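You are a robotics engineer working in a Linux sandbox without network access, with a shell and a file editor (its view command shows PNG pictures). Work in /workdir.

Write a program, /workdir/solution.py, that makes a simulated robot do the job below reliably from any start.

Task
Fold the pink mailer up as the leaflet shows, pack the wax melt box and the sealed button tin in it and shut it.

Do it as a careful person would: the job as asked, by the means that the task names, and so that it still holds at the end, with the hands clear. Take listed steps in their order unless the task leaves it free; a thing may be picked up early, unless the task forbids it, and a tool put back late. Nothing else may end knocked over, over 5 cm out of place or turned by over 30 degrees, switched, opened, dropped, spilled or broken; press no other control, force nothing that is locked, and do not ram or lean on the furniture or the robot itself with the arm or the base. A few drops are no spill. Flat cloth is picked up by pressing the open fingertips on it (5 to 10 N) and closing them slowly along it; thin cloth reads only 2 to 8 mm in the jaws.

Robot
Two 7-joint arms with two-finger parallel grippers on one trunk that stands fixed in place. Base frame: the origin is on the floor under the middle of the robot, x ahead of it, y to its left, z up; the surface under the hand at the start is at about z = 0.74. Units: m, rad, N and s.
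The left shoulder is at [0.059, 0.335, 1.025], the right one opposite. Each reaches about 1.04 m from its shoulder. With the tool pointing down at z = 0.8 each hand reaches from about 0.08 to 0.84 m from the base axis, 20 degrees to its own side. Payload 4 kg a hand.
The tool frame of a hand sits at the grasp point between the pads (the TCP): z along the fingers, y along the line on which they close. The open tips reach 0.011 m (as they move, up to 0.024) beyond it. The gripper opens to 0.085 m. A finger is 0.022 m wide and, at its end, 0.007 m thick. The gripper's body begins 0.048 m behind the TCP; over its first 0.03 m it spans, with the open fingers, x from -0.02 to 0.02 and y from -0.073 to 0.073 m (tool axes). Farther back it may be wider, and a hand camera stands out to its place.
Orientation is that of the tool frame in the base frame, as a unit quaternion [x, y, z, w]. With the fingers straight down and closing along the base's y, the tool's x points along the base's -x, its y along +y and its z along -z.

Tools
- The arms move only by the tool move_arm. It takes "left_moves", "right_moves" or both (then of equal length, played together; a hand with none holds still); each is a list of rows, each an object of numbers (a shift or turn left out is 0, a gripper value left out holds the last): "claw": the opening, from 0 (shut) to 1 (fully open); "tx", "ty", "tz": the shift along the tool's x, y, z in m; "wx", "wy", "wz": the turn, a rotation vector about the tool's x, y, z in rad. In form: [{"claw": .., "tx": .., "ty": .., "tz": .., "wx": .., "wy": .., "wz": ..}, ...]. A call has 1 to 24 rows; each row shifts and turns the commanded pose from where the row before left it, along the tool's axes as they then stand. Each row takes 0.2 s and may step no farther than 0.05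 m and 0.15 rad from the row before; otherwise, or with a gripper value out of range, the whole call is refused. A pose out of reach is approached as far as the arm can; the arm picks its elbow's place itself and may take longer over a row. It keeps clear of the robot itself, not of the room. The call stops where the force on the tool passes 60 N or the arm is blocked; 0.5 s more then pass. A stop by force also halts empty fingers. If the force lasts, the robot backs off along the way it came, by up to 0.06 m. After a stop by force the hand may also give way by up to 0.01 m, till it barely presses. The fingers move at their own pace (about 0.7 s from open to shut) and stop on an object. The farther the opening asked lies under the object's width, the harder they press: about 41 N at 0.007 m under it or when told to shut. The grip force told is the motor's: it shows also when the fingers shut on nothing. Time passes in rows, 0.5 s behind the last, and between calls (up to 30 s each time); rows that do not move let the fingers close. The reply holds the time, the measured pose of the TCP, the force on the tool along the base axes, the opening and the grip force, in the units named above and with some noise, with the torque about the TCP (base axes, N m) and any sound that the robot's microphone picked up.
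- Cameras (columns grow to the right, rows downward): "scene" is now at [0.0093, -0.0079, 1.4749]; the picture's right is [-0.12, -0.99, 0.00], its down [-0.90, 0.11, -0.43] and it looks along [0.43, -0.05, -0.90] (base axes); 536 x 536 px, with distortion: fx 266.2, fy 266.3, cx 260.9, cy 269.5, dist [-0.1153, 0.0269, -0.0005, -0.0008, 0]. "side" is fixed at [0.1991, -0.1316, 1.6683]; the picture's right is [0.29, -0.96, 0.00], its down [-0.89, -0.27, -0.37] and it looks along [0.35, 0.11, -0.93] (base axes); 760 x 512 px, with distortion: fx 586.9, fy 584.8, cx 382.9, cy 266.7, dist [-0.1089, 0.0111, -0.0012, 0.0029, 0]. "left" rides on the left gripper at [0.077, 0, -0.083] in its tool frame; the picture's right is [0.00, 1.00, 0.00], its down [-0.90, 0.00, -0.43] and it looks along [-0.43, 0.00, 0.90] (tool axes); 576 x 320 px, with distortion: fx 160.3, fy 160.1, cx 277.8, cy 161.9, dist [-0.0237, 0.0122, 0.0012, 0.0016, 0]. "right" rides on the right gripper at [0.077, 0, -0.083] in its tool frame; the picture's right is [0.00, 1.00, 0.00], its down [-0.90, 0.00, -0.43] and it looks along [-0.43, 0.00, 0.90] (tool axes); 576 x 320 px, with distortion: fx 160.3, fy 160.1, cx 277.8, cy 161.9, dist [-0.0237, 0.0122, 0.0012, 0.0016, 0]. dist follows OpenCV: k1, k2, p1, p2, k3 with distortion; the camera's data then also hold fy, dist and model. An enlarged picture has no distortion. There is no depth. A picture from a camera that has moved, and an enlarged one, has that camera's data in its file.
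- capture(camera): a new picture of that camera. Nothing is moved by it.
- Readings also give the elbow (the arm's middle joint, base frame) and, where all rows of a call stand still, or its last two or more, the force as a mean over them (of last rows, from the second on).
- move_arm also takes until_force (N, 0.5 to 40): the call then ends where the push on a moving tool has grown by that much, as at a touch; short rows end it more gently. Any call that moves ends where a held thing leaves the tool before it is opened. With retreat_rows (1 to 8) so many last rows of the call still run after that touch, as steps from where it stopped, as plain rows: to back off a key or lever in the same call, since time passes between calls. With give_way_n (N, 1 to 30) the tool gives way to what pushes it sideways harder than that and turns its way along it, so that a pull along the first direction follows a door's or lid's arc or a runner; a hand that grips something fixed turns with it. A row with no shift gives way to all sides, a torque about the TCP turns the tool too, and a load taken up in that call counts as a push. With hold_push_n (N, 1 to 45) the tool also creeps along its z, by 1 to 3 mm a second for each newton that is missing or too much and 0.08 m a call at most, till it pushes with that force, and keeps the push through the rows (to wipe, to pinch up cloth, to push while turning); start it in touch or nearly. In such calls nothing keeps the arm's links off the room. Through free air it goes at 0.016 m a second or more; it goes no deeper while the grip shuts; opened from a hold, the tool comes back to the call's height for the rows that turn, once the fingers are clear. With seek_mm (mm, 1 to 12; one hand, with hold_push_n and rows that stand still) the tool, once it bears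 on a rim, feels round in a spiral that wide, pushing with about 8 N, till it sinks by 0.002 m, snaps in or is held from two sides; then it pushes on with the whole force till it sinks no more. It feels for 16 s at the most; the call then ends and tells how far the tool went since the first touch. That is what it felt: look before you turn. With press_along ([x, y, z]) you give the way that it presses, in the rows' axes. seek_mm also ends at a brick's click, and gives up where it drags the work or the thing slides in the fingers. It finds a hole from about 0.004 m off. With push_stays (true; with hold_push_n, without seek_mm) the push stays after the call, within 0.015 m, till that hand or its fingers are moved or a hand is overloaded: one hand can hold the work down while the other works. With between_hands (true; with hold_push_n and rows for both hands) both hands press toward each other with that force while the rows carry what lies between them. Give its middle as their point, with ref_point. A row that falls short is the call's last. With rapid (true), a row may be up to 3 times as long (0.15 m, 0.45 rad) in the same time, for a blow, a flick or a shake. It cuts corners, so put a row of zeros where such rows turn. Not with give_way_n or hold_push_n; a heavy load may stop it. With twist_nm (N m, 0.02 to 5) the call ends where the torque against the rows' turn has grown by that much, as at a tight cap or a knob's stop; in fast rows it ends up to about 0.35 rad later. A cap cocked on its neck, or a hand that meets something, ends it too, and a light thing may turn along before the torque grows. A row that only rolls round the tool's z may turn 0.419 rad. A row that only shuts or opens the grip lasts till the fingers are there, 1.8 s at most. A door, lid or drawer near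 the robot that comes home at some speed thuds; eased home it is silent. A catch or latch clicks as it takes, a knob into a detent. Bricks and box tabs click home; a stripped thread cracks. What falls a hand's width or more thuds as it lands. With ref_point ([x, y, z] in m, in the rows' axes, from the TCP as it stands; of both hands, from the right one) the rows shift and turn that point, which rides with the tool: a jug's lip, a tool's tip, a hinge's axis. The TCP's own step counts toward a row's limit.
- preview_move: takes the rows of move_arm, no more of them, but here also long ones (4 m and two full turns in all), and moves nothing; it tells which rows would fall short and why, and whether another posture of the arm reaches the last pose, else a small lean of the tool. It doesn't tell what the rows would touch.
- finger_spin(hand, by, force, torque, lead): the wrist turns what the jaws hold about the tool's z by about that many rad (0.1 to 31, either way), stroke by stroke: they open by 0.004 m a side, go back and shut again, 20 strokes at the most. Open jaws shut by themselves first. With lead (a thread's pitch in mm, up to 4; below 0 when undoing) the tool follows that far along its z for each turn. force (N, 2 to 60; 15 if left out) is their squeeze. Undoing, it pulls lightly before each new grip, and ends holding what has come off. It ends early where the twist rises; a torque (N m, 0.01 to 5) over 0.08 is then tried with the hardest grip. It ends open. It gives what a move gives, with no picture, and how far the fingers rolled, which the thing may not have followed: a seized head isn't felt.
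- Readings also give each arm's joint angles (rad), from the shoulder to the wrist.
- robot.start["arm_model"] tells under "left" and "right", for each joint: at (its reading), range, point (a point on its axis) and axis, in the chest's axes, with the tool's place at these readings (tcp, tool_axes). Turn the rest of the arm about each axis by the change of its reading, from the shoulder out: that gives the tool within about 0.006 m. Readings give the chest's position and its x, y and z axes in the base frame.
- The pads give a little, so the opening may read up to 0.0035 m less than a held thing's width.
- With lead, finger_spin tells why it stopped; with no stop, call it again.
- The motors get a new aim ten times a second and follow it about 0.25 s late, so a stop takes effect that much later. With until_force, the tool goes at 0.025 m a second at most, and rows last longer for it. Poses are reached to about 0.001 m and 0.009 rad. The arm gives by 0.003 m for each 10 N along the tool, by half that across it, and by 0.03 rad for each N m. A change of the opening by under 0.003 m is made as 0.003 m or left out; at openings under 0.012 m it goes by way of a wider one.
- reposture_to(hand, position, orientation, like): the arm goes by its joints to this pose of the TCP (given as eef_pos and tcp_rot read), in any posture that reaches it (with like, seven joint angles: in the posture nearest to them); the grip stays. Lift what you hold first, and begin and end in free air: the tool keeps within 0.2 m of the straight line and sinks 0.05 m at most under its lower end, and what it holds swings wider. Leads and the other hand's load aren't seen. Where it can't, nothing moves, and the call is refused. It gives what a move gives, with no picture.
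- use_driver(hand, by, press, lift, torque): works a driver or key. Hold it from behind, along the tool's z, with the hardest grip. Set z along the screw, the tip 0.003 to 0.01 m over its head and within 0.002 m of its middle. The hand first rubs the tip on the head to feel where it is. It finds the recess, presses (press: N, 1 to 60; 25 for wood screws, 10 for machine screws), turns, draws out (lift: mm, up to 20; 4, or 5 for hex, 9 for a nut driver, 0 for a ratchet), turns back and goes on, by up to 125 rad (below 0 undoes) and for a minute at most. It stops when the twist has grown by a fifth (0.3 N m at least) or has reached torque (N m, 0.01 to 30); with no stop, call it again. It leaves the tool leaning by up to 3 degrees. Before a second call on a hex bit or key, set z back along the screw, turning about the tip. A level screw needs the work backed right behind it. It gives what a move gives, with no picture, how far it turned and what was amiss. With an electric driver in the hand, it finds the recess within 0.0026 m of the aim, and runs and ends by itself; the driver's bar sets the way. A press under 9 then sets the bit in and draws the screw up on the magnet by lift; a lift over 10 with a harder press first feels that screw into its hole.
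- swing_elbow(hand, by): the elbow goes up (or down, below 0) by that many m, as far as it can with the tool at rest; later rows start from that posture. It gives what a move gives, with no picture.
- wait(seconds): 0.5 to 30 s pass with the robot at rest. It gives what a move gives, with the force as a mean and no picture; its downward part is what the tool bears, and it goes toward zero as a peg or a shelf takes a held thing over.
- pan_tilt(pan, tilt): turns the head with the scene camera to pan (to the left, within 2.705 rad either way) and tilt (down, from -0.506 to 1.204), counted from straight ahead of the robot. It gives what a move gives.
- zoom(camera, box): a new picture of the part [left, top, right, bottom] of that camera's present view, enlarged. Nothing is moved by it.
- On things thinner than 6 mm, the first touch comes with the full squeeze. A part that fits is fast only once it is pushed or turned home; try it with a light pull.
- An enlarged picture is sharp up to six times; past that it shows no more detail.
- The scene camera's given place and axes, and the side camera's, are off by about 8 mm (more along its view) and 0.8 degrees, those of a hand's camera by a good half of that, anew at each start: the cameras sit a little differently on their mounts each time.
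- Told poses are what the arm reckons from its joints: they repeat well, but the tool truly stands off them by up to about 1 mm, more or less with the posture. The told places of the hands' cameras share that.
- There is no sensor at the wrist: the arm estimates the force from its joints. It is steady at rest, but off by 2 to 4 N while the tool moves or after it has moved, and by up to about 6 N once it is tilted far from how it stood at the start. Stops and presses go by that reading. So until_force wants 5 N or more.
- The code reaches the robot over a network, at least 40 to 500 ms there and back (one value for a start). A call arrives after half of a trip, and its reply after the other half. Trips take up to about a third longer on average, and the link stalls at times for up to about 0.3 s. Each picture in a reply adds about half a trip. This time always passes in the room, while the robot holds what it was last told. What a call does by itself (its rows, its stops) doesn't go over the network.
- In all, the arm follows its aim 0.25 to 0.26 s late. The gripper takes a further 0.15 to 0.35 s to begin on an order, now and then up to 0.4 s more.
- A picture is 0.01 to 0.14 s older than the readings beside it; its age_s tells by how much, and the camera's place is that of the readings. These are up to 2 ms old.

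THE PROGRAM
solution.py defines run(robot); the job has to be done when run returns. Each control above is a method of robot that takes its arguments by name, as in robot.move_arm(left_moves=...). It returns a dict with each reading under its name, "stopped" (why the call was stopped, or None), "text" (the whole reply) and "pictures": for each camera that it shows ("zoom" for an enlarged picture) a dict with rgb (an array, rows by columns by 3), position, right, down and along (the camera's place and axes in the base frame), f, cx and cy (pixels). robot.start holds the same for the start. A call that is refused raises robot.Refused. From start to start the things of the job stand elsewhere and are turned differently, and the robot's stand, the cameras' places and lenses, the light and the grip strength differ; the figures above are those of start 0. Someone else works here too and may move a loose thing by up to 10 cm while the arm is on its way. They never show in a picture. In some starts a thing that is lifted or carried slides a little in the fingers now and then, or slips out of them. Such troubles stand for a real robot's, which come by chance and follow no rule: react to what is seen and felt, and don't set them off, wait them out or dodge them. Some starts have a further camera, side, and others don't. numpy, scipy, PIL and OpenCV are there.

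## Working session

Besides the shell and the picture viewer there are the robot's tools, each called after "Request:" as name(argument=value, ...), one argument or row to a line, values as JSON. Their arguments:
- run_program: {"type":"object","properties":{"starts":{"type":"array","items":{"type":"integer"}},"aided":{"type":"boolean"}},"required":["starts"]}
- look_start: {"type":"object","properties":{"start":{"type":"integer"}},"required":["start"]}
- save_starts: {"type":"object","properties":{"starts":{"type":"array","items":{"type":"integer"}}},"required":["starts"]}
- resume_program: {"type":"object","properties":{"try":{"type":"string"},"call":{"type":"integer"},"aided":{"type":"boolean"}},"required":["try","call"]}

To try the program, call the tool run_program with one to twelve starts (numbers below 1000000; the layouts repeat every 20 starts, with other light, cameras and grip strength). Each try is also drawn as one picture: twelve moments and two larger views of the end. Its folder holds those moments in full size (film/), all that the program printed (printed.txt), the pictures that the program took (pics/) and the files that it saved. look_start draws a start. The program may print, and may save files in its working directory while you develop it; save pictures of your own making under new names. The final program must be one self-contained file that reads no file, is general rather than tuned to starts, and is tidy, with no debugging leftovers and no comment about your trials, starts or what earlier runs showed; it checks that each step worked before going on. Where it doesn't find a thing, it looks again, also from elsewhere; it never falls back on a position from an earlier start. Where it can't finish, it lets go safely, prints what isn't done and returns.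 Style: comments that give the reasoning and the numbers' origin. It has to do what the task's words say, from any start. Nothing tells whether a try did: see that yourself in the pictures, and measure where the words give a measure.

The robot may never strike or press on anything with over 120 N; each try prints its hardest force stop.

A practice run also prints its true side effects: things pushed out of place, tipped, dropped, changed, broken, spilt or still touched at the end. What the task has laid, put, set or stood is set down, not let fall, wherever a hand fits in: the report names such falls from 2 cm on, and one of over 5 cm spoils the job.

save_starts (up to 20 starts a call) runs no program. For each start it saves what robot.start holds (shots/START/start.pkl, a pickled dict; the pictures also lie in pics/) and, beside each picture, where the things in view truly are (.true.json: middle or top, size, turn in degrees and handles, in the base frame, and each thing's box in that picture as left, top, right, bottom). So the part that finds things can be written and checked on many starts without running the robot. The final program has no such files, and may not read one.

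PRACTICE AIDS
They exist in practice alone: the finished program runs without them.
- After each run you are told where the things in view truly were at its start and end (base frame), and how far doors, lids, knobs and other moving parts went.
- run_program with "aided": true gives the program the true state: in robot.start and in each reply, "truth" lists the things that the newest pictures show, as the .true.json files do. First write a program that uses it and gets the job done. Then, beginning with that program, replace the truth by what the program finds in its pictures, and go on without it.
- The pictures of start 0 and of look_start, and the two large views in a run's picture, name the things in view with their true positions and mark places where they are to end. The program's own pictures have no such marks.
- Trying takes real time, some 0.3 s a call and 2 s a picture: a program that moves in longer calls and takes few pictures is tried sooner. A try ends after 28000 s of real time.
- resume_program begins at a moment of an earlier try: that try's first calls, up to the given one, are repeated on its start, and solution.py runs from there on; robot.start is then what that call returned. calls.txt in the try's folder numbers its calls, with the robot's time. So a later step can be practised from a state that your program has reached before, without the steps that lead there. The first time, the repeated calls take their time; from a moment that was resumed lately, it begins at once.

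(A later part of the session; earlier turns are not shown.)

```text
truly, at the end (base frame, m): pink mailer middle [0.455, 0.002, 0.741], turned -90.0 degrees; wax melt box middle [0.455, 0.042, 0.751], turned -179.0 degrees; pink mailer inside top [0.459, 0.002, 0.743], turned -90.0 degrees; sealed button tin middle [0.453, -0.019, 0.751], turned 45.0 degrees; pink viola blotter middle [0.346, 0.412, 0.754], turned -90.0 degrees; corrugated card layer middle [0.429, 0.412, 0.754], turned -90.0 degrees; ribbed drying rack middle [0.471, 0.412, 0.746], turned -90.0 degrees; blue daisy blotter middle [0.512, 0.412, 0.754], turned -90.0 degrees; corrugated card layer middle [0.595, 0.412, 0.754], turned -90.0 degrees; pink mailer left wall top middle [0.454, 0.092, 0.807], turned to 90.1 degrees (shut 90.0, open 0.0); brass v letter middle [0.59, -0.527, 0.754], turned -90.0 degrees; pink mailer right wall top middle [0.455, -0.088, 0.807], turned to 81.0 degrees (shut 90.0, open 0.0); flower press base middle [0.492, 0.62, 0.772], turned -90.0 degrees; brass wing nut middle [0.598, 0.548, 0.757], turned -90.0 degrees; pink mailer left front ear middle [0.424, 0.092, 0.773], turned to 89.5 degrees (shut 90.0, open 0.0); pink mailer left outer wall middle [0.454, 0.095, 0.774], turned to 89.6 degrees (shut 90.0, open 0.0)
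truly, parts that move: pink mailer left lid wing turns from 90 (shut) to 0 (open) degrees: 0 at the start, 0 to 172 on the way, 91.4 at the end; pink mailer left back ear turns from 90 (shut) to 0 (open) degrees: 0 at the start, -36.2 to 170.4 on the way, 89.5 at the end; pink mailer left inner wall turns from 90 (shut) to 0 (open) degrees: 0 at the start, 0 to 109.6 on the way, 89.3 at the end; pink mailer left wall top turns from 90 (shut) to 0 (open) degrees: 0 at the start, 0 to 99.2 on the way, 90.1 at the end; pink mailer left outer wall turns from 90 (shut) to 0 (open) degrees: -0 at the start, -0 to 90.4 on the way, 89.6 at the end; pink mailer right inner wall turns from 90 (shut) to 0 (open) degrees: 0 at the start, 0 to 109.3 on the way, 98.3 at the end; pink mailer lid turns from 90 (shut) to 0 (open) degrees: -0 at the start, -57.5 to 91.4 on the way, 91.4 at the end; pink mailer right outer wall turns from 90 (shut) to 0 (open) degrees: -0 at the start, -0 to 90.4 on the way, 89.6 at the end
fold the front wall: the front wall has not stayed up
pack the button tin: the button tin has been moved
done

start 7: the program ran to its end; ended at 882 s after 370 calls; force stops 0; side effects: none; picture: runs/043_start7/film.png
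truly, at the start (base frame, m): pink mailer middle [0.403, 0.038, 0.741], turned -83.0 degrees; wax melt box middle [0.443, 0.327, 0.748], turned 121.0 degrees; pink mailer inside top [0.407, 0.039, 0.743], turned -83.0 degrees; sealed button tin middle [0.58, -0.164, 0.748], turned 47.0 degrees; pink mailer left back ear middle [0.472, 0.16, 0.741], turned to 0.0 degrees (shut 90.0, open 0.0); pink mailer right back ear middle [0.499, -0.064, 0.741], turned to 0.0 degrees (shut 90.0, open 0.0); pink mailer left lid wing middle [0.557, 0.163, 0.741], turned to 0.0 degrees (shut 90.0, open 0.0); pink mailer right lid wing middle [0.582, -0.047, 0.741], turned to 0.0 degrees (shut 90.0, open 0.0); pink mailer left inner wall middle [0.38, 0.234, 0.741], turned to 0.0 degrees (shut 90.0, open 0.0); pink mailer left wall top middle [0.384, 0.199, 0.741], turned to 0.0 degrees (shut 90.0, open 0.0); pink mailer right wall top middle [0.422, -0.122, 0.741], turned to 0.0 degrees (shut 90.0, open 0.0); pink mailer left outer wall middle [0.388, 0.163, 0.741], turned to -0.0 degrees (shut 90.0, open 0.0); pink mailer right inner wall middle [0.426, -0.157, 0.741], turned to 0.0 degrees (shut 90.0, open 0.0); pink mailer right outer wall middle [0.417, -0.087, 0.741], turned to -0.0 degrees (shut 90.0, open 0.0); pink mailer back wall middle [0.487, 0.048, 0.741], turned to -0.0 degrees (shut 90.0, open 0.0); pink mailer lid middle [0.57, 0.058, 0.741], turned to -0.0 degrees (shut 90.0, open 0.0)
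truly, at the end (base frame, m): pink mailer middle [0.455, 0.001, 0.741], turned -88.0 degrees; wax melt box middle [0.453, 0.041, 0.751], turned 2.0 degrees; pink mailer inside top [0.459, 0.001, 0.743], turned -88.0 degrees; sealed button tin middle [0.454, -0.019, 0.751], turned 174.0 degrees; brass v letter middle [0.54, -0.377, 0.754], turned -90.0 degrees; brass k letter middle [0.54, -0.427, 0.754], turned -90.0 degrees; corrugated card layer middle [0.379, 0.562, 0.754], turned -90.0 degrees; ribbed drying rack middle [0.421, 0.562, 0.746], turned -90.0 degrees; blue daisy blotter middle [0.462, 0.562, 0.754], turned -90.0 degrees; pink viola blotter middle [0.296, 0.562, 0.754], turned -90.0 degrees; brass diamond ornament middle [0.606, -0.377, 0.754], turned -90.0 degrees; brass e letter middle [0.606, -0.427, 0.754], turned -90.0 degrees; corrugated card layer middle [0.545, 0.562, 0.754], turned -90.0 degrees; pink mailer left wall top middle [0.452, 0.091, 0.807], turned to 81.4 degrees (shut 90.0, open 0.0); pink mailer right wall top middle [0.458, -0.089, 0.807], turned to 82.1 degrees (shut 90.0, open 0.0); green type tray middle [0.625, -0.402, 0.744], turned -90.0 degrees
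truly, parts that move: pink mailer left back ear turns from 90 (shut) to 0 (open) degrees: 0 at the start, -35.9 to 168 on the way, 89.5 at the end; pink mailer right back ear turns from 90 (shut) to 0 (open) degrees: 0 at the start, -66.1 to 170 on the way, 89.5 at the end; pink mailer left lid wing turns from 90 (shut) to 0 (open) degrees: 0 at the start, 0 to 172 on the way, 92.4 at the end; pink mailer right lid wing turns from 90 (shut) to 0 (open) degrees: 0 at the start, -8.1 to 172 on the way, 93.1 at the end; pink mailer left inner wall turns from 90 (shut) to 0 (open) degrees: 0 at the start, 0 to 109.6 on the way, 97.9 at the end; pink mailer left wall top turns from 90 (shut) to 0 (open) degrees: 0 at the start, 0 to 99.2 on the way, 81.4 at the end; pink mailer right wall top turns from 90 (shut) to 0 (open) degrees: 0 at the start, 0 to 99.5 on the way, 82.1 at the end; pink mailer left outer wall turns from 90 (shut) to 0 (open) degrees: -0 at the start, -0 to 90.4 on the way, 89.6 at the end
done

start 8: the program ran to its end; ended at 917 s after 427 calls; force stops 2, the hardest at 66 N; side effects: none; picture: runs/043_start8/film.png
truly, at the start (base frame, m): pink mailer middle [0.386, 0.097, 0.741], turned -95.0 degrees; wax melt box middle [0.577, 0.315, 0.748], turned 28.0 degrees; pink mailer inside top [0.39, 0.096, 0.743], turned -95.0 degrees; sealed button tin middle [0.571, -0.136, 0.748], turned -112.0 degrees; pink mailer right inner wall middle [0.371, -0.1, 0.741], turned to 0.0 degrees (shut 90.0, open 0.0); pink mailer right wall top middle [0.373, -0.065, 0.741], turned to 0.0 degrees (shut 90.0, open 0.0); pink mailer right back ear middle [0.461, -0.023, 0.741], turned to 0.0 degrees (shut 90.0, open 0.0);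 pink mailer right outer wall middle [0.376, -0.029, 0.741], turned to -0.0 degrees (shut 90.0, open 0.0); pink mailer right lid wing middle [0.546, -0.022, 0.741], turned to 0.0 degrees (shut 90.0, open 0.0); pink mailer left inner wall middle [0.402, 0.293, 0.741], turned to 0.0 degrees (shut 90.0, open 0.0); pink mailer left wall top middle [0.4, 0.258, 0.741], turned to 0.0 degrees (shut 90.0, open 0.0); pink mailer left back ear middle [0.479, 0.203, 0.741], turned to 0.0 degrees (shut 90.0, open 0.0); pink mailer left outer wall middle [0.397, 0.222, 0.741], turned to -0.0 degrees (shut 90.0, open 0.0); pink mailer right front ear middle [0.294, -0.009, 0.741], turned to -0.0 degrees (shut 90.0, open 0.0); pink mailer left lid wing middle [0.563, 0.189, 0.741], turned to 0.0 degrees (shut 90.0, open 0.0); pink mailer back wall middle [0.471, 0.09, 0.741], turned to -0.0 degrees (shut 90.0, open 0.0)
truly, at the end (base frame, m): pink mailer middle [0.409, 0.113, 0.741], turned -79.0 degrees; wax melt box middle [0.392, 0.114, 0.751], turned 74.0 degrees; pink mailer inside top [0.413, 0.114, 0.743], turned -79.0 degrees; sealed button tin middle [0.436, 0.114, 0.751], turned -121.0 degrees; pink mailer left lid wing middle [0.432, 0.201, 0.86], turned to 91.3 degrees (shut 90.0, open 0.0); pink mailer left wall top middle [0.392, 0.202, 0.806], turned to 94.7 degrees (shut 90.0, open 0.0); pink mailer tuck flap middle [0.449, 0.121, 0.917], turned to 78.5 degrees (shut 90.0, open 0.0); corrugated card layer middle [0.379, 0.512, 0.754], turned -90.0 degrees; pink mailer left outer wall middle [0.391, 0.205, 0.774], turned to 89.6 degrees (shut 90.0, open 0.0); pink mailer left back ear middle [0.422, 0.208, 0.774], turned to 89.4 degrees (shut 90.0, open 0.0);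 pink mailer left inner wall middle [0.393, 0.198, 0.774], turned to 84.6 degrees (shut 90.0, open 0.0); ribbed drying rack middle [0.42, 0.512, 0.746], turned -90.0 degrees; blue daisy blotter middle [0.462, 0.512, 0.754], turned -90.0 degrees; pink mailer left front ear middle [0.362, 0.196, 0.773], turned to 89.4 degrees (shut 90.0, open 0.0); pink mailer lid middle [0.47, 0.125, 0.857], turned to -4.1 degrees (shut 90.0, open 0.0); pink viola blotter middle [0.296, 0.512, 0.754], turned -90.0 degrees
truly, parts that move: pink mailer right inner wall turns from 90 (shut) to 0 (open) degrees: 0 at the start, 0 to 106.3 on the way, 64.7 at the end; pink mailer right wall top turns from 90 (shut) to 0 (open) degrees: 0 at the start, 0 to 99.5 on the way, 49.1 at the end; pink mailer right back ear turns from 90 (shut) to 0 (open) degrees: 0 at the start, -61.4 to 169.9 on the way, 85.4 at the end; pink mailer right outer wall turns from 90 (shut) to 0 (open) degrees: -0 at the start, -0 to 90.4 on the way, 49.6 at the end; pink mailer right lid wing turns from 90 (shut) to 0 (open) degrees: 0 at the start, -4.3 to 172 on the way, 54.8 at the end; pink mailer left inner wall turns from 90 (shut) to 0 (open) degrees: 0 at the start, 0 to 99.8 on the way, 84.6 at the end; pink mailer left wall top turns from 90 (shut) to 0 (open) degrees: 0 at the start, 0 to 97.9 on the way, 94.7 at the end; pink mailer left back ear turns from 90 (shut) to 0 (open) degrees: 0 at the start, -31.6 to 169.7 on the way, 89.4 at the end
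shut the lid: stopped in row 2 (right hand): the force on the tool passed its limit at 66 N (the readings are from after the stop); the commanded pose is now the measured one
shut the lid: the mailer is not to be seen where it was
shut the lid: stopped in row 4 (right hand): the force on the tool passed its limit at 65 N (the readings are from after the stop); the commanded pose is now the measured one
shut the lid: the mailer is not to be seen where it was
Not done: shut the lid

start 9: the program ran to its end; ended at 771 s after 403 calls; force stops 0; side effects: none; picture: runs/043_start9/film.png
truly, at the start (base frame, m): pink mailer middle [0.468, -0.027, 0.741], turned 39.0 degrees; wax melt box middle [0.608, 0.234, 0.748], turned 159.0 degrees; pink mailer inside top [0.465, -0.024, 0.743], turned 39.0 degrees; sealed button tin middle [0.584, -0.243, 0.748], turned -40.0 degrees; pink mailer right lid wing middle [0.443, 0.17, 0.741], turned to 0.0 degrees (shut 90.0, open 0.0); pink mailer right back ear middle [0.503, 0.109, 0.741], turned to 0.0 degrees (shut 90.0, open 0.0); pink mailer left front ear middle [0.433, -0.163, 0.741], turned to -0.0 degrees (shut 90.0, open 0.0); pink mailer front wall middle [0.522, -0.093, 0.741], turned to 0.0 degrees (shut 90.0, open 0.0); pink mailer right wall top middle [0.593, 0.076, 0.741], turned to 0.0 degrees (shut 90.0, open 0.0); pink mailer right inner wall middle [0.621, 0.098, 0.741], turned to 0.0 degrees (shut 90.0, open 0.0); pink mailer right outer wall middle [0.566, 0.053, 0.741], turned to -0.0 degrees (shut 90.0, open 0.0); pink mailer lid middle [0.361, 0.103, 0.741], turned to -0.0 degrees (shut 90.0, open 0.0); pink mailer tuck flap middle [0.311, 0.165, 0.741], turned to -0.0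 degrees (shut 90.0, open 0.0); pink mailer left outer wall middle [0.37, -0.107, 0.741], turned to -0.0 degrees (shut 90.0, open 0.0); pink mailer back wall middle [0.414, 0.039, 0.741], turned to -0.0 degrees (shut 90.0, open 0.0); pink mailer left wall top middle [0.343, -0.13, 0.741], turned to 0.0 degrees (shut 90.0, open 0.0)
truly, at the end (base frame, m): pink mailer middle [0.456, -0.004, 0.741], turned -87.0 degrees; wax melt box middle [0.449, 0.037, 0.751], turned 3.0 degrees; pink mailer inside top [0.46, -0.004, 0.743], turned -87.0 degrees; sealed button tin middle [0.455, -0.023, 0.751], turned -24.0 degrees; corrugated card layer middle [0.379, 0.462, 0.754], turned -90.0 degrees; ribbed drying rack middle [0.42, 0.462, 0.746], turned -90.0 degrees; blue daisy blotter middle [0.462, 0.462, 0.754], turned -90.0 degrees; pink viola blotter middle [0.296, 0.462, 0.754], turned -90.0 degrees; corrugated card layer middle [0.545, 0.462, 0.754], turned -90.0 degrees; brass v letter middle [0.54, -0.477, 0.754], turned -90.0 degrees; brass k letter middle [0.54, -0.527, 0.754], turned -90.0 degrees; brass diamond ornament middle [0.606, -0.477, 0.754], turned -90.0 degrees; pink mailer right lid wing middle [0.459, -0.086, 0.823], turned to 90.5 degrees (shut 90.0, open 0.0); pink mailer right wall top middle [0.461, -0.094, 0.807], turned to 83.1 degrees (shut 90.0, open 0.0); pink mailer left lid wing middle [0.449, 0.077, 0.823], turned to 90.8 degrees (shut 90.0, open 0.0); pink mailer left wall top middle [0.451, 0.086, 0.807], turned to 81.9 degrees (shut 90.0, open 0.0)
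truly, parts that move: pink mailer right lid wing turns from 90 (shut) to 0 (open) degrees: 0 at the start, -7.4 to 172 on the way, 90.5 at the end; pink mailer right back ear turns from 90 (shut) to 0 (open) degrees: 0 at the start, -71.4 to 170.2 on the way, 89.5 at the end; pink mailer left front ear turns from 90 (shut) to 0 (open) degrees: -0 at the start, -7.8 to 172 on the way, 89.7 at the end; pink mailer front wall turns from 90 (shut) to 0 (open) degrees: 0 at the start, 0 to 138.7 on the way, 90.7 at the end; pink mailer right wall top turns from 90 (shut) to 0 (open) degrees: 0 at the start, -0.1 to 99.5 on the way, 83.1 at the end; pink mailer right inner wall turns from 90 (shut) to 0 (open) degrees: 0 at the start, 0 to 102.5 on the way, 96.2 at the end; pink mailer right outer wall turns from 90 (shut) to 0 (open) degrees: -0 at the start, -0 to 90.4 on the way, 89.6 at the end; pink mailer lid turns from 90 (shut) to 0 (open) degrees: -0 at the start, -59.7 to 86 on the way, 46.8 at the end
fold the front wall: the front wall has not stayed up
fold the left ears: an ear has not stayed in
done

start 10: the program ran to its end; ended at 731 s after 364 calls; force stops 0; side effects: none; picture: runs/043_start10/film.png
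truly, at the start (base frame, m): pink mailer middle [0.393, 0.003, 0.741], turned -94.0 degrees; wax melt box middle [0.561, 0.257, 0.748], turned 96.0 degrees; pink mailer inside top [0.397, 0.002, 0.743], turned -94.0 degrees; sealed button tin middle [0.651, -0.193, 0.748], turned -8.0 degrees; blue daisy blotter middle [0.512, 0.462, 0.754], turned -90.0 degrees; corrugated card layer middle [0.595, 0.462, 0.754], turned -90.0 degrees; ribbed drying rack middle [0.471, 0.462, 0.746], turned -90.0 degrees; corrugated card layer middle [0.429, 0.462, 0.754], turned -90.0 degrees; pink mailer left inner wall middle [0.406, 0.199, 0.741], turned to 0.0 degrees (shut 90.0, open 0.0); pink mailer right back ear middle [0.469, -0.115, 0.741], turned to 0.0 degrees (shut 90.0, open 0.0); pink mailer right lid wing middle [0.554, -0.114, 0.741], turned to 0.0 degrees (shut 90.0, open 0.0); pink mailer right inner wall middle [0.381, -0.194, 0.741], turned to 0.0 degrees (shut 90.0, open 0.0); pink mailer right wall top middle [0.383, -0.159, 0.741], turned to 0.0 degrees (shut 90.0, open 0.0); pink mailer left wall top middle [0.404, 0.164, 0.741], turned to 0.0 degrees (shut 90.0, open 0.0); pink mailer right outer wall middle [0.385, -0.123, 0.741], turned to -0.0 degrees (shut 90.0, open 0.0); pink mailer left back ear middle [0.484, 0.11, 0.741], turned to 0.0 degrees (shut 90.0, open 0.0)
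truly, at the end (base frame, m): pink mailer middle [0.46, -0.008, 0.741], turned -85.0 degrees; wax melt box middle [0.454, 0.032, 0.751], turned 5.0 degrees; pink mailer inside top [0.464, -0.008, 0.743], turned -85.0 degrees; sealed button tin middle [0.459, -0.026, 0.751], turned 13.0 degrees; pink viola blotter middle [0.346, 0.462, 0.754], turned -90.0 degrees; corrugated card layer middle [0.429, 0.462, 0.754], turned -90.0 degrees; ribbed drying rack middle [0.471, 0.462, 0.746], turned -90.0 degrees; blue daisy blotter middle [0.512, 0.462, 0.754], turned -90.0 degrees; brass v letter middle [0.59, -0.477, 0.754], turned -90.0 degrees; corrugated card layer middle [0.595, 0.462, 0.754], turned -90.0 degrees; pink mailer right lid wing middle [0.465, -0.089, 0.823], turned to 91.7 degrees (shut 90.0, open 0.0); pink mailer right wall top middle [0.468, -0.098, 0.807], turned to 80.9 degrees (shut 90.0, open 0.0); brass k letter middle [0.59, -0.527, 0.754], turned -90.0 degrees; pink mailer left lid wing middle [0.45, 0.073, 0.823], turned to 91.1 degrees (shut 90.0, open 0.0); pink mailer left wall top middle [0.451, 0.082, 0.807], turned to 86.3 degrees (shut 90.0, open 0.0); pink mailer right front ear middle [0.439, -0.101, 0.772], turned to 89.5 degrees (shut 90.0, open 0.0)
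truly, parts that move: pink mailer left inner wall turns from 90 (shut) to 0 (open) degrees: 0 at the start, 0 to 109.4 on the way, 93 at the end; pink mailer right back ear turns from 90 (shut) to 0 (open) degrees: 0 at the start, -44 to 166.5 on the way, 89.5 at the end; pink mailer right lid wing turns from 90 (shut) to 0 (open) degrees: 0 at the start, -7.5 to 172 on the way, 91.7 at the end; pink mailer right inner wall turns from 90 (shut) to 0 (open) degrees: 0 at the start, 0 to 107.8 on the way, 98.4 at the end; pink mailer right wall top turns from 90 (shut) to 0 (open) degrees: 0 at the start, 0 to 99.4 on the way, 80.9 at the end; pink mailer left wall top turns from 90 (shut) to 0 (open) degrees: 0 at the start, 0 to 88.5 on the way, 86.3 at the end; pink mailer right outer wall turns from 90 (shut) to 0 (open) degrees: -0 at the start, -0 to 90.4 on the way, 89.6 at the end; pink mailer left back ear turns from 90 (shut) to 0 (open) degrees: 0 at the start, -21.4 to 165.2 on the way, 89.5 at the end
fold the front wall: the front wall has not stayed up
done

start 12: the program ran to its end; ended at 643 s after 333 calls; force stops 0; side effects: none; picture: runs/043_start12/film.png
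truly, at the start (base frame, m): pink mailer middle [0.364, -0.053, 0.741], turned -56.0 degrees; wax melt box middle [0.627, 0.231, 0.748], turned 97.0 degrees; pink mailer inside top [0.367, -0.051, 0.743], turned -56.0 degrees; sealed button tin middle [0.611, -0.244, 0.748], turned -10.0 degrees; pink mailer right inner wall middle [0.473, -0.217, 0.741], turned to 0.0 degrees (shut 90.0, open 0.0); pink mailer right wall top middle [0.454, -0.188, 0.741], turned to 0.0 degrees (shut 90.0, open 0.0); pink mailer right outer wall middle [0.434, -0.158, 0.741], turned to -0.0 degrees (shut 90.0, open 0.0); pink mailer right back ear middle [0.496, -0.101, 0.741], turned to 0.0 degrees (shut 90.0, open 0.0); pink mailer right front ear middle [0.357, -0.194, 0.741], turned to -0.0 degrees (shut 90.0, open 0.0); pink mailer right lid wing middle [0.563, -0.048, 0.741], turned to 0.0 degrees (shut 90.0, open 0.0); pink mailer left lid wing middle [0.445, 0.128, 0.741], turned to 0.0 degrees (shut 90.0, open 0.0); pink mailer back wall middle [0.435, -0.006, 0.741], turned to -0.0 degrees (shut 90.0, open 0.0); pink mailer left back ear middle [0.371, 0.087, 0.741], turned to 0.0 degrees (shut 90.0, open 0.0); pink mailer front wall middle [0.293, -0.1, 0.741], turned to -0.0 degrees (shut 90.0, open 0.0); pink mailer lid middle [0.504, 0.04, 0.741], turned to -0.0 degrees (shut 90.0, open 0.0); pink mailer tuck flap middle [0.57, 0.084, 0.741], turned to -0.0 degrees (shut 90.0, open 0.0)
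truly, at the end (base frame, m): pink mailer middle [0.457, 0.0, 0.741], turned -89.0 degrees; wax melt box middle [0.457, 0.043, 0.751], turned 1.0 degrees; pink mailer inside top [0.461, 0.0, 0.743], turned -89.0 degrees; sealed button tin middle [0.458, -0.02, 0.751], turned 11.0 degrees; corrugated card layer middle [0.379, 0.362, 0.754], turned -90.0 degrees; ribbed drying rack middle [0.421, 0.362, 0.746], turned -90.0 degrees; blue daisy blotter middle [0.462, 0.362, 0.754], turned -90.0 degrees; pink viola blotter middle [0.296, 0.362, 0.754], turned -90.0 degrees; corrugated card layer middle [0.545, 0.362, 0.754], turned -90.0 degrees; brass wing nut middle [0.548, 0.498, 0.757], turned -90.0 degrees; flower press base middle [0.442, 0.57, 0.772], turned -90.0 degrees; pink mailer left wall top middle [0.456, 0.09, 0.806], turned to 91.7 degrees (shut 90.0, open 0.0); pink mailer right wall top middle [0.458, -0.09, 0.807], turned to 80.3 degrees (shut 90.0, open 0.0); brass v letter middle [0.54, -0.577, 0.754], turned -90.0 degrees; hardware block middle [0.548, 0.57, 0.747], turned -90.0 degrees; pink mailer right front ear middle [0.429, -0.09, 0.773], turned to 89.5 degrees (shut 90.0, open 0.0)
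truly, parts that move: pink mailer right inner wall turns from 90 (shut) to 0 (open) degrees: 0 at the start, 0 to 109.1 on the way, 99 at the end; pink mailer right wall top turns from 90 (shut) to 0 (open) degrees: 0 at the start, 0 to 99.4 on the way, 80.3 at the end; pink mailer right outer wall turns from 90 (shut) to 0 (open) degrees: -0 at the start, -0 to 90.4 on the way, 89.7 at the end; pink mailer right back ear turns from 90 (shut) to 0 (open) degrees: 0 at the start, -64.1 to 170 on the way, 89.5 at the end; pink mailer right front ear turns from 90 (shut) to 0 (open) degrees: -0 at the start, -6.5 to 166.5 on the way, 89.5 at the end; pink mailer right lid wing turns from 90 (shut) to 0 (open) degrees: 0 at the start, -5.8 to 172 on the way, 91.2 at the end; pink mailer left lid wing turns from 90 (shut) to 0 (open) degrees: 0 at the start, 0 to 171.5 on the way, 91.5 at the end; pink mailer back wall turns from 90 (shut) to 0 (open) degrees: -0 at the start, -0.5 to 158 on the way, 91.1 at the end
done

start 13: the program ran to its end; ended at 800 s after 405 calls; force stops 0; side effects: none; picture: runs/043_start13/film.png
truly, at the start (base frame, m): pink mailer middle [0.371, -0.053, 0.741], turned -114.0 degrees; wax melt box middle [0.56, 0.224, 0.748], turned -100.0 degrees; pink mailer inside top [0.375, -0.055, 0.743], turned -114.0 degrees; sealed button tin middle [0.518, -0.306, 0.748], turned 82.0 degrees; pink mailer left inner wall middle [0.451, 0.127, 0.741], turned to 0.0 degrees (shut 90.0, open 0.0); pink mailer left wall top middle [0.437, 0.095, 0.741], turned to 0.0 degrees (shut 90.0, open 0.0); pink mailer left back ear middle [0.494, 0.016, 0.741], turned to 0.0 degrees (shut 90.0, open 0.0); pink mailer left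 outer wall middle [0.423, 0.062, 0.741], turned to -0.0 degrees (shut 90.0, open 0.0); pink mailer left lid wing middle [0.568, -0.025, 0.741], turned to 0.0 degrees (shut 90.0, open 0.0); pink mailer left front ear middle [0.341, 0.084, 0.741], turned to -0.0 degrees (shut 90.0, open 0.0); pink mailer right lid wing middle [0.482, -0.218, 0.741], turned to 0.0 degrees (shut 90.0, open 0.0); brass v letter middle [0.54, -0.527, 0.754], turned -90.0 degrees; brass diamond ornament middle [0.606, -0.527, 0.754], turned -90.0 degrees; pink mailer back wall middle [0.449, -0.088, 0.741], turned to -0.0 degrees (shut 90.0, open 0.0); pink mailer lid middle [0.525, -0.122, 0.741], turned to -0.0 degrees (shut 90.0, open 0.0); pink mailer right back ear middle [0.402, -0.19, 0.741], turned to 0.0 degrees (shut 90.0, open 0.0)
truly, at the end (base frame, m): pink mailer middle [0.612, 0.172, 0.741], turned -16.0 degrees; wax melt box middle [0.57, 0.182, 0.751], turned -100.0 degrees; pink mailer inside top [0.613, 0.176, 0.743], turned -16.0 degrees; sealed button tin middle [0.641, 0.152, 0.751], turned 171.0 degrees; corrugated card layer middle [0.379, 0.412, 0.754], turned -90.0 degrees; ribbed drying rack middle [0.421, 0.412, 0.746], turned -90.0 degrees; blue daisy blotter middle [0.462, 0.412, 0.754], turned -90.0 degrees; pink viola blotter middle [0.296, 0.412, 0.754], turned -90.0 degrees; pink mailer left lid wing middle [0.533, 0.193, 0.823], turned to 90.7 degrees (shut 90.0, open 0.0); pink mailer left wall top middle [0.525, 0.197, 0.807], turned to 88.6 degrees (shut 90.0, open 0.0); corrugated card layer middle [0.545, 0.412, 0.754], turned -90.0 degrees; pink mailer left back ear middle [0.533, 0.225, 0.772], turned to 89.5 degrees (shut 90.0, open 0.0);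 pink mailer left outer wall middle [0.522, 0.198, 0.774], turned to 89.6 degrees (shut 90.0, open 0.0); pink mailer left inner wall middle [0.529, 0.196, 0.775], turned to 90.8 degrees (shut 90.0, open 0.0); brass v letter middle [0.54, -0.527, 0.754], turned -90.0 degrees; pink mailer lid middle [0.616, 0.185, 0.841], turned to 47.5 degrees (shut 90.0, open 0.0)
truly, parts that move: pink mailer left inner wall turns from 90 (shut) to 0 (open) degrees: 0 at the start, 0 to 109.5 on the way, 90.8 at the end; pink mailer left wall top turns from 90 (shut) to 0 (open) degrees: 0 at the start, 0 to 99.1 on the way, 88.6 at the end; pink mailer left back ear turns from 90 (shut) to 0 (open) degrees: 0 at the start, -28.9 to 167.7 on the way, 89.5 at the end; pink mailer left outer wall turns from 90 (shut) to 0 (open) degrees: -0 at the start, -1.4 to 90.4 on the way, 89.6 at the end; pink mailer left lid wing turns from 90 (shut) to 0 (open) degrees: 0 at the start, 0 to 172 on the way, 90.7 at the end; pink mailer left front ear turns from 90 (shut) to 0 (open) degrees: -0 at the start, -5.9 to 168.4 on the way, 89.5 at the end; pink mailer right lid wing turns from 90 (shut) to 0 (open) degrees: 0 at the start, -6.2 to 172 on the way, 90.7 at the end; pink mailer back wall turns from 90 (shut) to 0 (open) degrees: -0 at the start, -0.4 to 155.5 on the way, 89.6 at the end
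shut the lid: the lid has not stayed shut
shut the lid: the right hand does not hold the front wall
shut the lid: the right hand does not hold the front wall
shut the lid: a pose is out of reach
Not done: shut the lid
```

```bash
cd /workdir; for s in 1 2 3 4 5 6 7 8 9 10 12 13; do echo "== $s"; grep -E "front=|lid=|PRINT|SHORT|stopped|got|!" runs/043_start$s/log.txt | grep -v "front=[-0-9]*/-\?0 " | cut -c1-130 | uniq | head -12; done
```

```text
== 1
PRINT fold the front wall: the front wall has not stayed up
  96 M(406,-6.0,-88) err(-0.4,-1.0,0.4) front=77/75  
  351 M(454,-0.3,-90) err(-1.2,-1.3,0.2) lid=101/-29? flap=90/0? [Rwing 92]  
PRINT done
== 2
  53 M(441,9.1,-93) err(0.5,0.1,0.2) front=72/74  
   201> stopped in row 1 (left hand): the force on the tool changed by as much as was asked; the c
  309 M(458,1.7,-88) err(-1.5,-0.3,-0.1) lid=38/-29? flap=83/-0? [Rwing 94]  
PRINT shut the lid: the lid has not stayed shut
PRINT shut the lid: the right hand does not hold the front wall
   359> right SHORT: row 2 (row 2: joint 4; short by 0.013 m and 0.052 rad) | r(0.4,1.4,-0.4,0.1,0.0,1.9,-1.2)
   360> right SHORT: row 1 (row 1: joint 4; short by 0.018 m and 0.052 rad) | r(0.4,1.4,-0.4,0.1,0.0,1.9,-1.2)
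   361> right SHORT: row 1 (row 1: joint 4; short by 0.018 m and 0.052 rad) | r(0.4,1.4,-0.4,0.0,0.0,1.9,-1.2)
   362> right SHORT: row 1 (row 1: joint 4; short by 0.018 m and 0.052 rad) | r(0.4,1.4,-0.4,0.0,0.0,1.9,-1.2)
PRINT shut the lid: a pose is out of reach
   364> right SHORT: row 1 (row 1: joint 4; short by 0.028 m and 0.0 rad) | r(0.4,1.4,-0.4,0.0,0.0,1.9,-1.2)
   365> right SHORT: row 1 (row 1: joint 4; short by 0.026 m and 0.0 rad) | r(0.4,1.4,-0.4,0.1,0.0,1.9,-1.2)
== 3
PRINT fold the front wall: the front wall has not stayed up
  132 M(443,-3.7,-89) err(-1.3,-0.7,-0.5) front=74/74  
   215> stopped in row 2 (left hand): the held thing left the tool; the commanded pose is now the 
   331> stopped in row 1 (right hand): the force on the tool changed by as much as was asked; the 
  409 M(452,1.1,-90) err(-1.9,-0.9,0.4) lid=99/-30? flap=90/-0? [Linner 86] [Ltop 94] [Rwing 91]  
PRINT done
== 4
PRINT fold the front wall: the front wall has not stayed up
PRINT Not done: fold the front wall
== 5
   55> reposture right 2s got (-1.1,0.9,-2.0,1.8,0.8,1.7,1.7) None
  74 M(387,-22,-87) err(-0.2,0.5,-0.3) front=75/74  
  343 M(456,-2.8,-87) err(-1.5,0.2,0.1) lid=36/-26? flap=81/0? [Lwing 94] [Rwing 89]  
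PRINT shut the lid: the lid has not stayed shut
PRINT shut the lid: the right hand does not hold the front wall
  380 M(589,113,-39) err(4.9,1.0,6.7)! [Lwing 94] [lid 53] [Rwing 89] lid53 MOVED 
PRINT shut the lid: the right hand does not hold the front wall
   393> right SHORT: row 1 (row 1: joint 4; short by 0.005 m and 0.017 rad) | r(0.4,1.4,-0.5,0.1,0.1,1.9,-1.2)
   394> right SHORT: row 1 (row 1: joint 4; short by 0.024 m and 0.07 rad) | r(0.4,1.4,-0.5,0.1,0.1,1.9,-1.2)
   395> right SHORT: row 1 (row 1: joint 4; short by 0.024 m and 0.07 rad) | r(0.4,1.4,-0.5,0.1,0.1,1.9,-1.2)
   396> right SHORT: row 1 (row 1: joint 4; short by 0.024 m and 0.07 rad) | r(0.4,1.4,-0.5,0.0,0.1,1.9,-1.1)
PRINT shut the lid: a pose is out of reach
== 6
PRINT fold the front wall: the front wall has not stayed up
  110 M(440,7.2,-87) err(-0.3,0.2,-0.3) front=76/74  
PRINT pack the button tin: the button tin has been moved
  391 M(454,0.7,-90) err(-1.1,-1.3,0.4) lid=101/-28? flap=90/-0? [Rwing 91]  
PRINT done
== 7
  81 M(427,8.0,-88) err(0.7,-0.0,-0.2) front=79/75  
   359> stopped in row 2 (left hand): the held thing left the tool; the commanded pose is now the 
  367 M(453,0.8,-88) err(-1.7,-0.2,-0.2) lid=98/-29? flap=90/0? [Lwing 92] [Rwing 93]  
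PRINT done
== 8
  74 M(422,0.0,-90) err(-1.0,0.0,-0.3) front=77/74  
   232> stopped in row 1 (left hand): the force on the tool changed by as much as was asked; the c
   333> stopped in row 2 (right hand): the force on the tool passed its limit at 66 N (the reading
PRINT shut the lid: stopped in row 2 (right hand): the force on the tool passed its limit at 66 N (the readings are from after the
   365> stopped in row 4 (right hand): the held thing left the tool; the commanded pose is now the
   368> stopped in row 6 (right hand): the held thing left the tool; the commanded pose is now the
   372> stopped in row 6 (right hand): the held thing left the tool; the commanded pose is now the
  376 M(423,26,-100) err(85,35,-13)! lid=50/10 flap=30/79 [Ltop 94] [Rinner 62] [Router 50] [Rtop 47] [Rwing 10]  the mailer is no
PRINT shut the lid: the mailer is not to be seen where it was
  389 M(449,52,-86) err(67,7.1,0.5)! [flap 77] [Ltop 94] [lid 4] [Rinner 66] [Router 50] [Rtop 51] [Rwing 58] lid4 MOVED 
  392 M(433,43,-124) err(48,-8.7,-40)! [flap 77] [Ltop 94] [lid 4] [Rinner 66] [Router 50] [Rtop 51] [Rwing 60] lid4 MOVED 
   408> stopped in row 4 (right hand): the force on the tool passed its limit at 65 N (the reading
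== 9
PRINT fold the front wall: the front wall has not stayed up
  117 M(391,-19,-87) err(-0.8,-0.3,-0.1) front=77/74  
PRINT fold the left ears: an ear has not stayed in
   254> stopped in row 3 (right hand): the held thing left the tool; the commanded pose is now the
  400 M(453,-3.8,-87) err(-2.7,0.2,-0.0) lid=100/-30? flap=90/0? [Rwing 90] MOVED 
PRINT done
== 10
PRINT fold the front wall: the front wall has not stayed up
  89 M(434,0.4,-91) err(-0.4,0.4,0.2) front=73/74  
  361 M(459,-7.7,-85) err(-1.0,0.3,0.1) lid=92/-25? flap=84/-0? [Lwing 91] [Rwing 92] MOVED 
PRINT done
== 12
  60 M(393,-17,-88) err(-0.0,0.8,-0.6) front=76/74  
  330 M(457,0.6,-89) err(-0.3,0.6,0.0) lid=91/-28? flap=90/-0? [Linner 88] [Ltop 92] [Lwing 92] [Rwing 91]  
PRINT done
== 13
  74 M(398,-15,-91) err(-0.1,-0.6,-0.1) front=78/74  
  337 M(459,-3.9,-86) err(-0.4,0.1,-0.2) lid=38/-27? flap=82/-0? [Lwing 91] [Rwing 91] MOVED 
PRINT shut the lid: the lid has not stayed shut
PRINT shut the lid: the right hand does not hold the front wall
  371 M(592,96,-35) err(22,4.3,19)! [Lwing 91] [lid 49] [Rwing 91] lid49 MOVED 
   375> right SHORT: row 2 (row 2: joint 4; short by 0.022 m and 0.035 rad) | r(0.4,1.4,-0.4,0.0,0.0,1.9,-1.1)
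PRINT shut the lid: the right hand does not hold the front wall
   380> right SHORT: row 1 (row 1: joint 4; short by 0.015 m and 0.0 rad) | r(0.4,1.5,-0.4,0.0,0.0,1.9,-1.0)
   381> right SHORT: row 1 (row 1: joint 4; short by 0.017 m and 0.0 rad) | r(0.4,1.5,-0.4,0.0,0.0,1.9,-1.0)
   382> right SHORT: row 1 (row 1: joint 4; short by 0.038 m and 0.017 rad) | r(0.4,1.4,-0.4,0.1,0.0,1.9,-1.0)
   383> right SHORT: row 1 (row 1: joint 4; short by 0.034 m and 0.017 rad) | r(0.4,1.4,-0.4,0.0,0.0,1.9,-1.0)
   384> right SHORT: row 1 (row 1: joint 4; short by 0.017 m and 0.0 rad) | r(0.4,1.4,-0.4,0.0,0.0,1.9,-1.0)
```

```bash
cd /workdir; for s in 9 10 2 8 12; do echo "== $s"; sed -n '/^10 /,$p' runs/043_start$s/log.txt | cut -c1-140 | head -16; done; ls runs/043_start9/ runs/043_start9/film; ls runs/043_start9/pics | tail -8
```

```text
== 9
10 crease the flap @329 604s
  333 M(448,2.1,-91) err(-0.5,-0.9,0.2) lid-30  
  338 slide (455,0.0,-90)
  342 M(455,-1.4,-91) err(-0.9,-1.4,-0.9) flap=4/0?  
11 fold the right wing @348 639s
  358 M(454,-0.4,-90) err(-1.7,-0.4,0.1) flap=24/0? Rwing=102/0?  
12 fold the left wing @358 664s
  377 M(452,1.1,-91) err(-1.6,1.1,-0.8) flap=24/0? Lwing=95/1?  
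13 shut the lid @377 712s
  400 M(453,-3.8,-87) err(-2.7,0.2,-0.0) lid=100/-30? flap=90/0? [Rwing 90] MOVED 
end @403 771s
PRINT done
== 10
10 crease the flap @290 549s
  294 M(455,-15,-90) err(-0.4,-0.8,-0.3) lid-25  
  299 slide (455,0.0,-90)
  303 M(456,-0.3,-91) err(0.6,-0.3,-0.6) flap=-1/-0?  
11 fold the right wing @309 586s
  319 M(455,-0.1,-90) err(-1.0,-0.1,0.2) flap=61/-0? Rwing=110/1?  
12 fold the left wing @319 612s
  338 M(456,0.6,-90) err(-0.9,0.6,-0.4) flap=62/-0? Lwing=104/1?  
13 shut the lid @338 666s
  361 M(459,-7.7,-85) err(-1.0,0.3,0.1) lid=92/-25? flap=84/-0? [Lwing 91] [Rwing 92] MOVED 
end @364 730s
PRINT done
== 2
10 crease the flap @238 482s
  242 M(453,6.3,-90) err(0.3,-0.7,1.0) lid-29  
  247 slide (455,0.0,-90)
  251 M(457,1.5,-90) err(0.0,0.5,0.5) flap=-2/-0?  
11 fold the right wing @257 520s
  267 M(457,1.3,-89) err(-0.2,0.3,0.9) flap=61/-0? Rwing=121/0?  
12 fold the left wing @267 545s
  286 M(458,1.8,-89) err(0.0,-0.2,-0.3) flap=61/-0? Lwing=93/1?  
13 shut the lid @286 597s
  309 M(458,1.7,-88) err(-1.5,-0.3,-0.1) lid=38/-29? flap=83/-0? [Rwing 94]  
PRINT shut the lid: the lid has not stayed shut
  309 withdraw 
  322 M(474,21,-86) err(-1.2,-0.1,-0.1) [flap 59] [lid 60] [Rwing 94] lid60 MOVED 
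  325 M(490,36,-83) err(0.5,0.4,-0.5) [flap 60] [lid 61] [Rwing 94] lid61 MOVED 
  328 M(507,51,-79) err(0.7,-0.3,-0.4) [flap 60] [lid 62] [Rwing 94] lid62 MOVED 
PRINT shut the lid: the right hand does not hold the front wall
== 8
10 crease the flap @269 545s
  273 M(453,5.5,-89) err(-1.5,-0.5,0.5) [Rtop 70] lid-27  
  278 slide (455,0.0,-90)
  282 M(453,-0.9,-90) err(-0.9,-0.9,-0.4) flap=-3/-0? [Rtop 70]  
11 fold the right wing @288 585s
  298 M(450,0.3,-89) err(-3.6,-0.7,1.1) flap=63/-0? Rwing=103/-0? [Rinner 62] [Router 51] [Rtop 54]  
12 fold the left wing @298 609s
  317 M(449,1.9,-89) err(-0.6,0.9,-0.2) flap=66/-0? Lwing=93/91 [Rinner 62] [Router 51]  
13 shut the lid @317 662s
   332> rF(4.9,-8.1,51)
   333> stopped in row 2 (right hand): the force on the tool passed its limit at 66 N (the reading
PRINT shut the lid: stopped in row 2 (right hand): the force on the tool passed its limit at 66 N (the readings are from after the stop); th
  333 withdraw 
  346 M(423,24,-101) err(-0.1,-0.0,0.4) [flap 78] [lid 2] [Rinner 70] [Router 54] [Rtop 46] [Rwing 112] lid2 MOVED 
  349 M(423,26,-100) err(-0.2,0.2,0.7) [flap 78] [lid 2] [Rinner 70] [Router 53] [Rtop 47] [Rwing 93] lid2  
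   365> stopped in row 4 (right hand): the held thing left the tool; the commanded pose is now the
== 12
10 crease the flap @259 469s
  263 M(455,6.1,-92) err(0.4,0.1,0.1) lid-28  
  268 slide (455,0.0,-90)
  272 M(458,-1.5,-91) err(1.4,-0.5,-0.6) flap=1/-0?  
11 fold the right wing @278 504s
  288 M(458,-0.2,-89) err(-0.4,-0.2,0.8) flap=16/-0? Rwing=114/0?  
12 fold the left wing @288 529s
  307 M(458,0.5,-90) err(-0.4,0.5,-1.0) flap=16/-0? Lwing=109/92  
13 shut the lid @307 578s
  330 M(457,0.6,-89) err(-0.3,0.6,0.0) lid=91/-28? flap=90/-0? [Linner 88] [Ltop 92] [Lwing 92] [Rwing 91]  
end @333 642s
PRINT done
runs/043_start9/:
calls.txt
data.pkl
film
film.png
log.txt
pics
printed.txt
solution.py
state_1.txt
state_10.txt
state_11.txt
state_12.txt
state_13.txt
state_14.txt
state_2.txt
state_3.txt
state_4.txt
state_5.txt
state_6.txt
state_7.txt
state_8.txt
state_9.txt

runs/043_start9/film:
00_0s.png
01_32s.png
02_56s.png
03_91s.png
04_131s.png
05_166s.png
06_235s.png
07_305s.png
08_434s.png
09_600s.png
10_669s.png
11_771s.png
427_left.json
427_left.png
449_zoom.json
449_zoom.png
450_right.json
450_right.png
451_left.json
451_left.png
```

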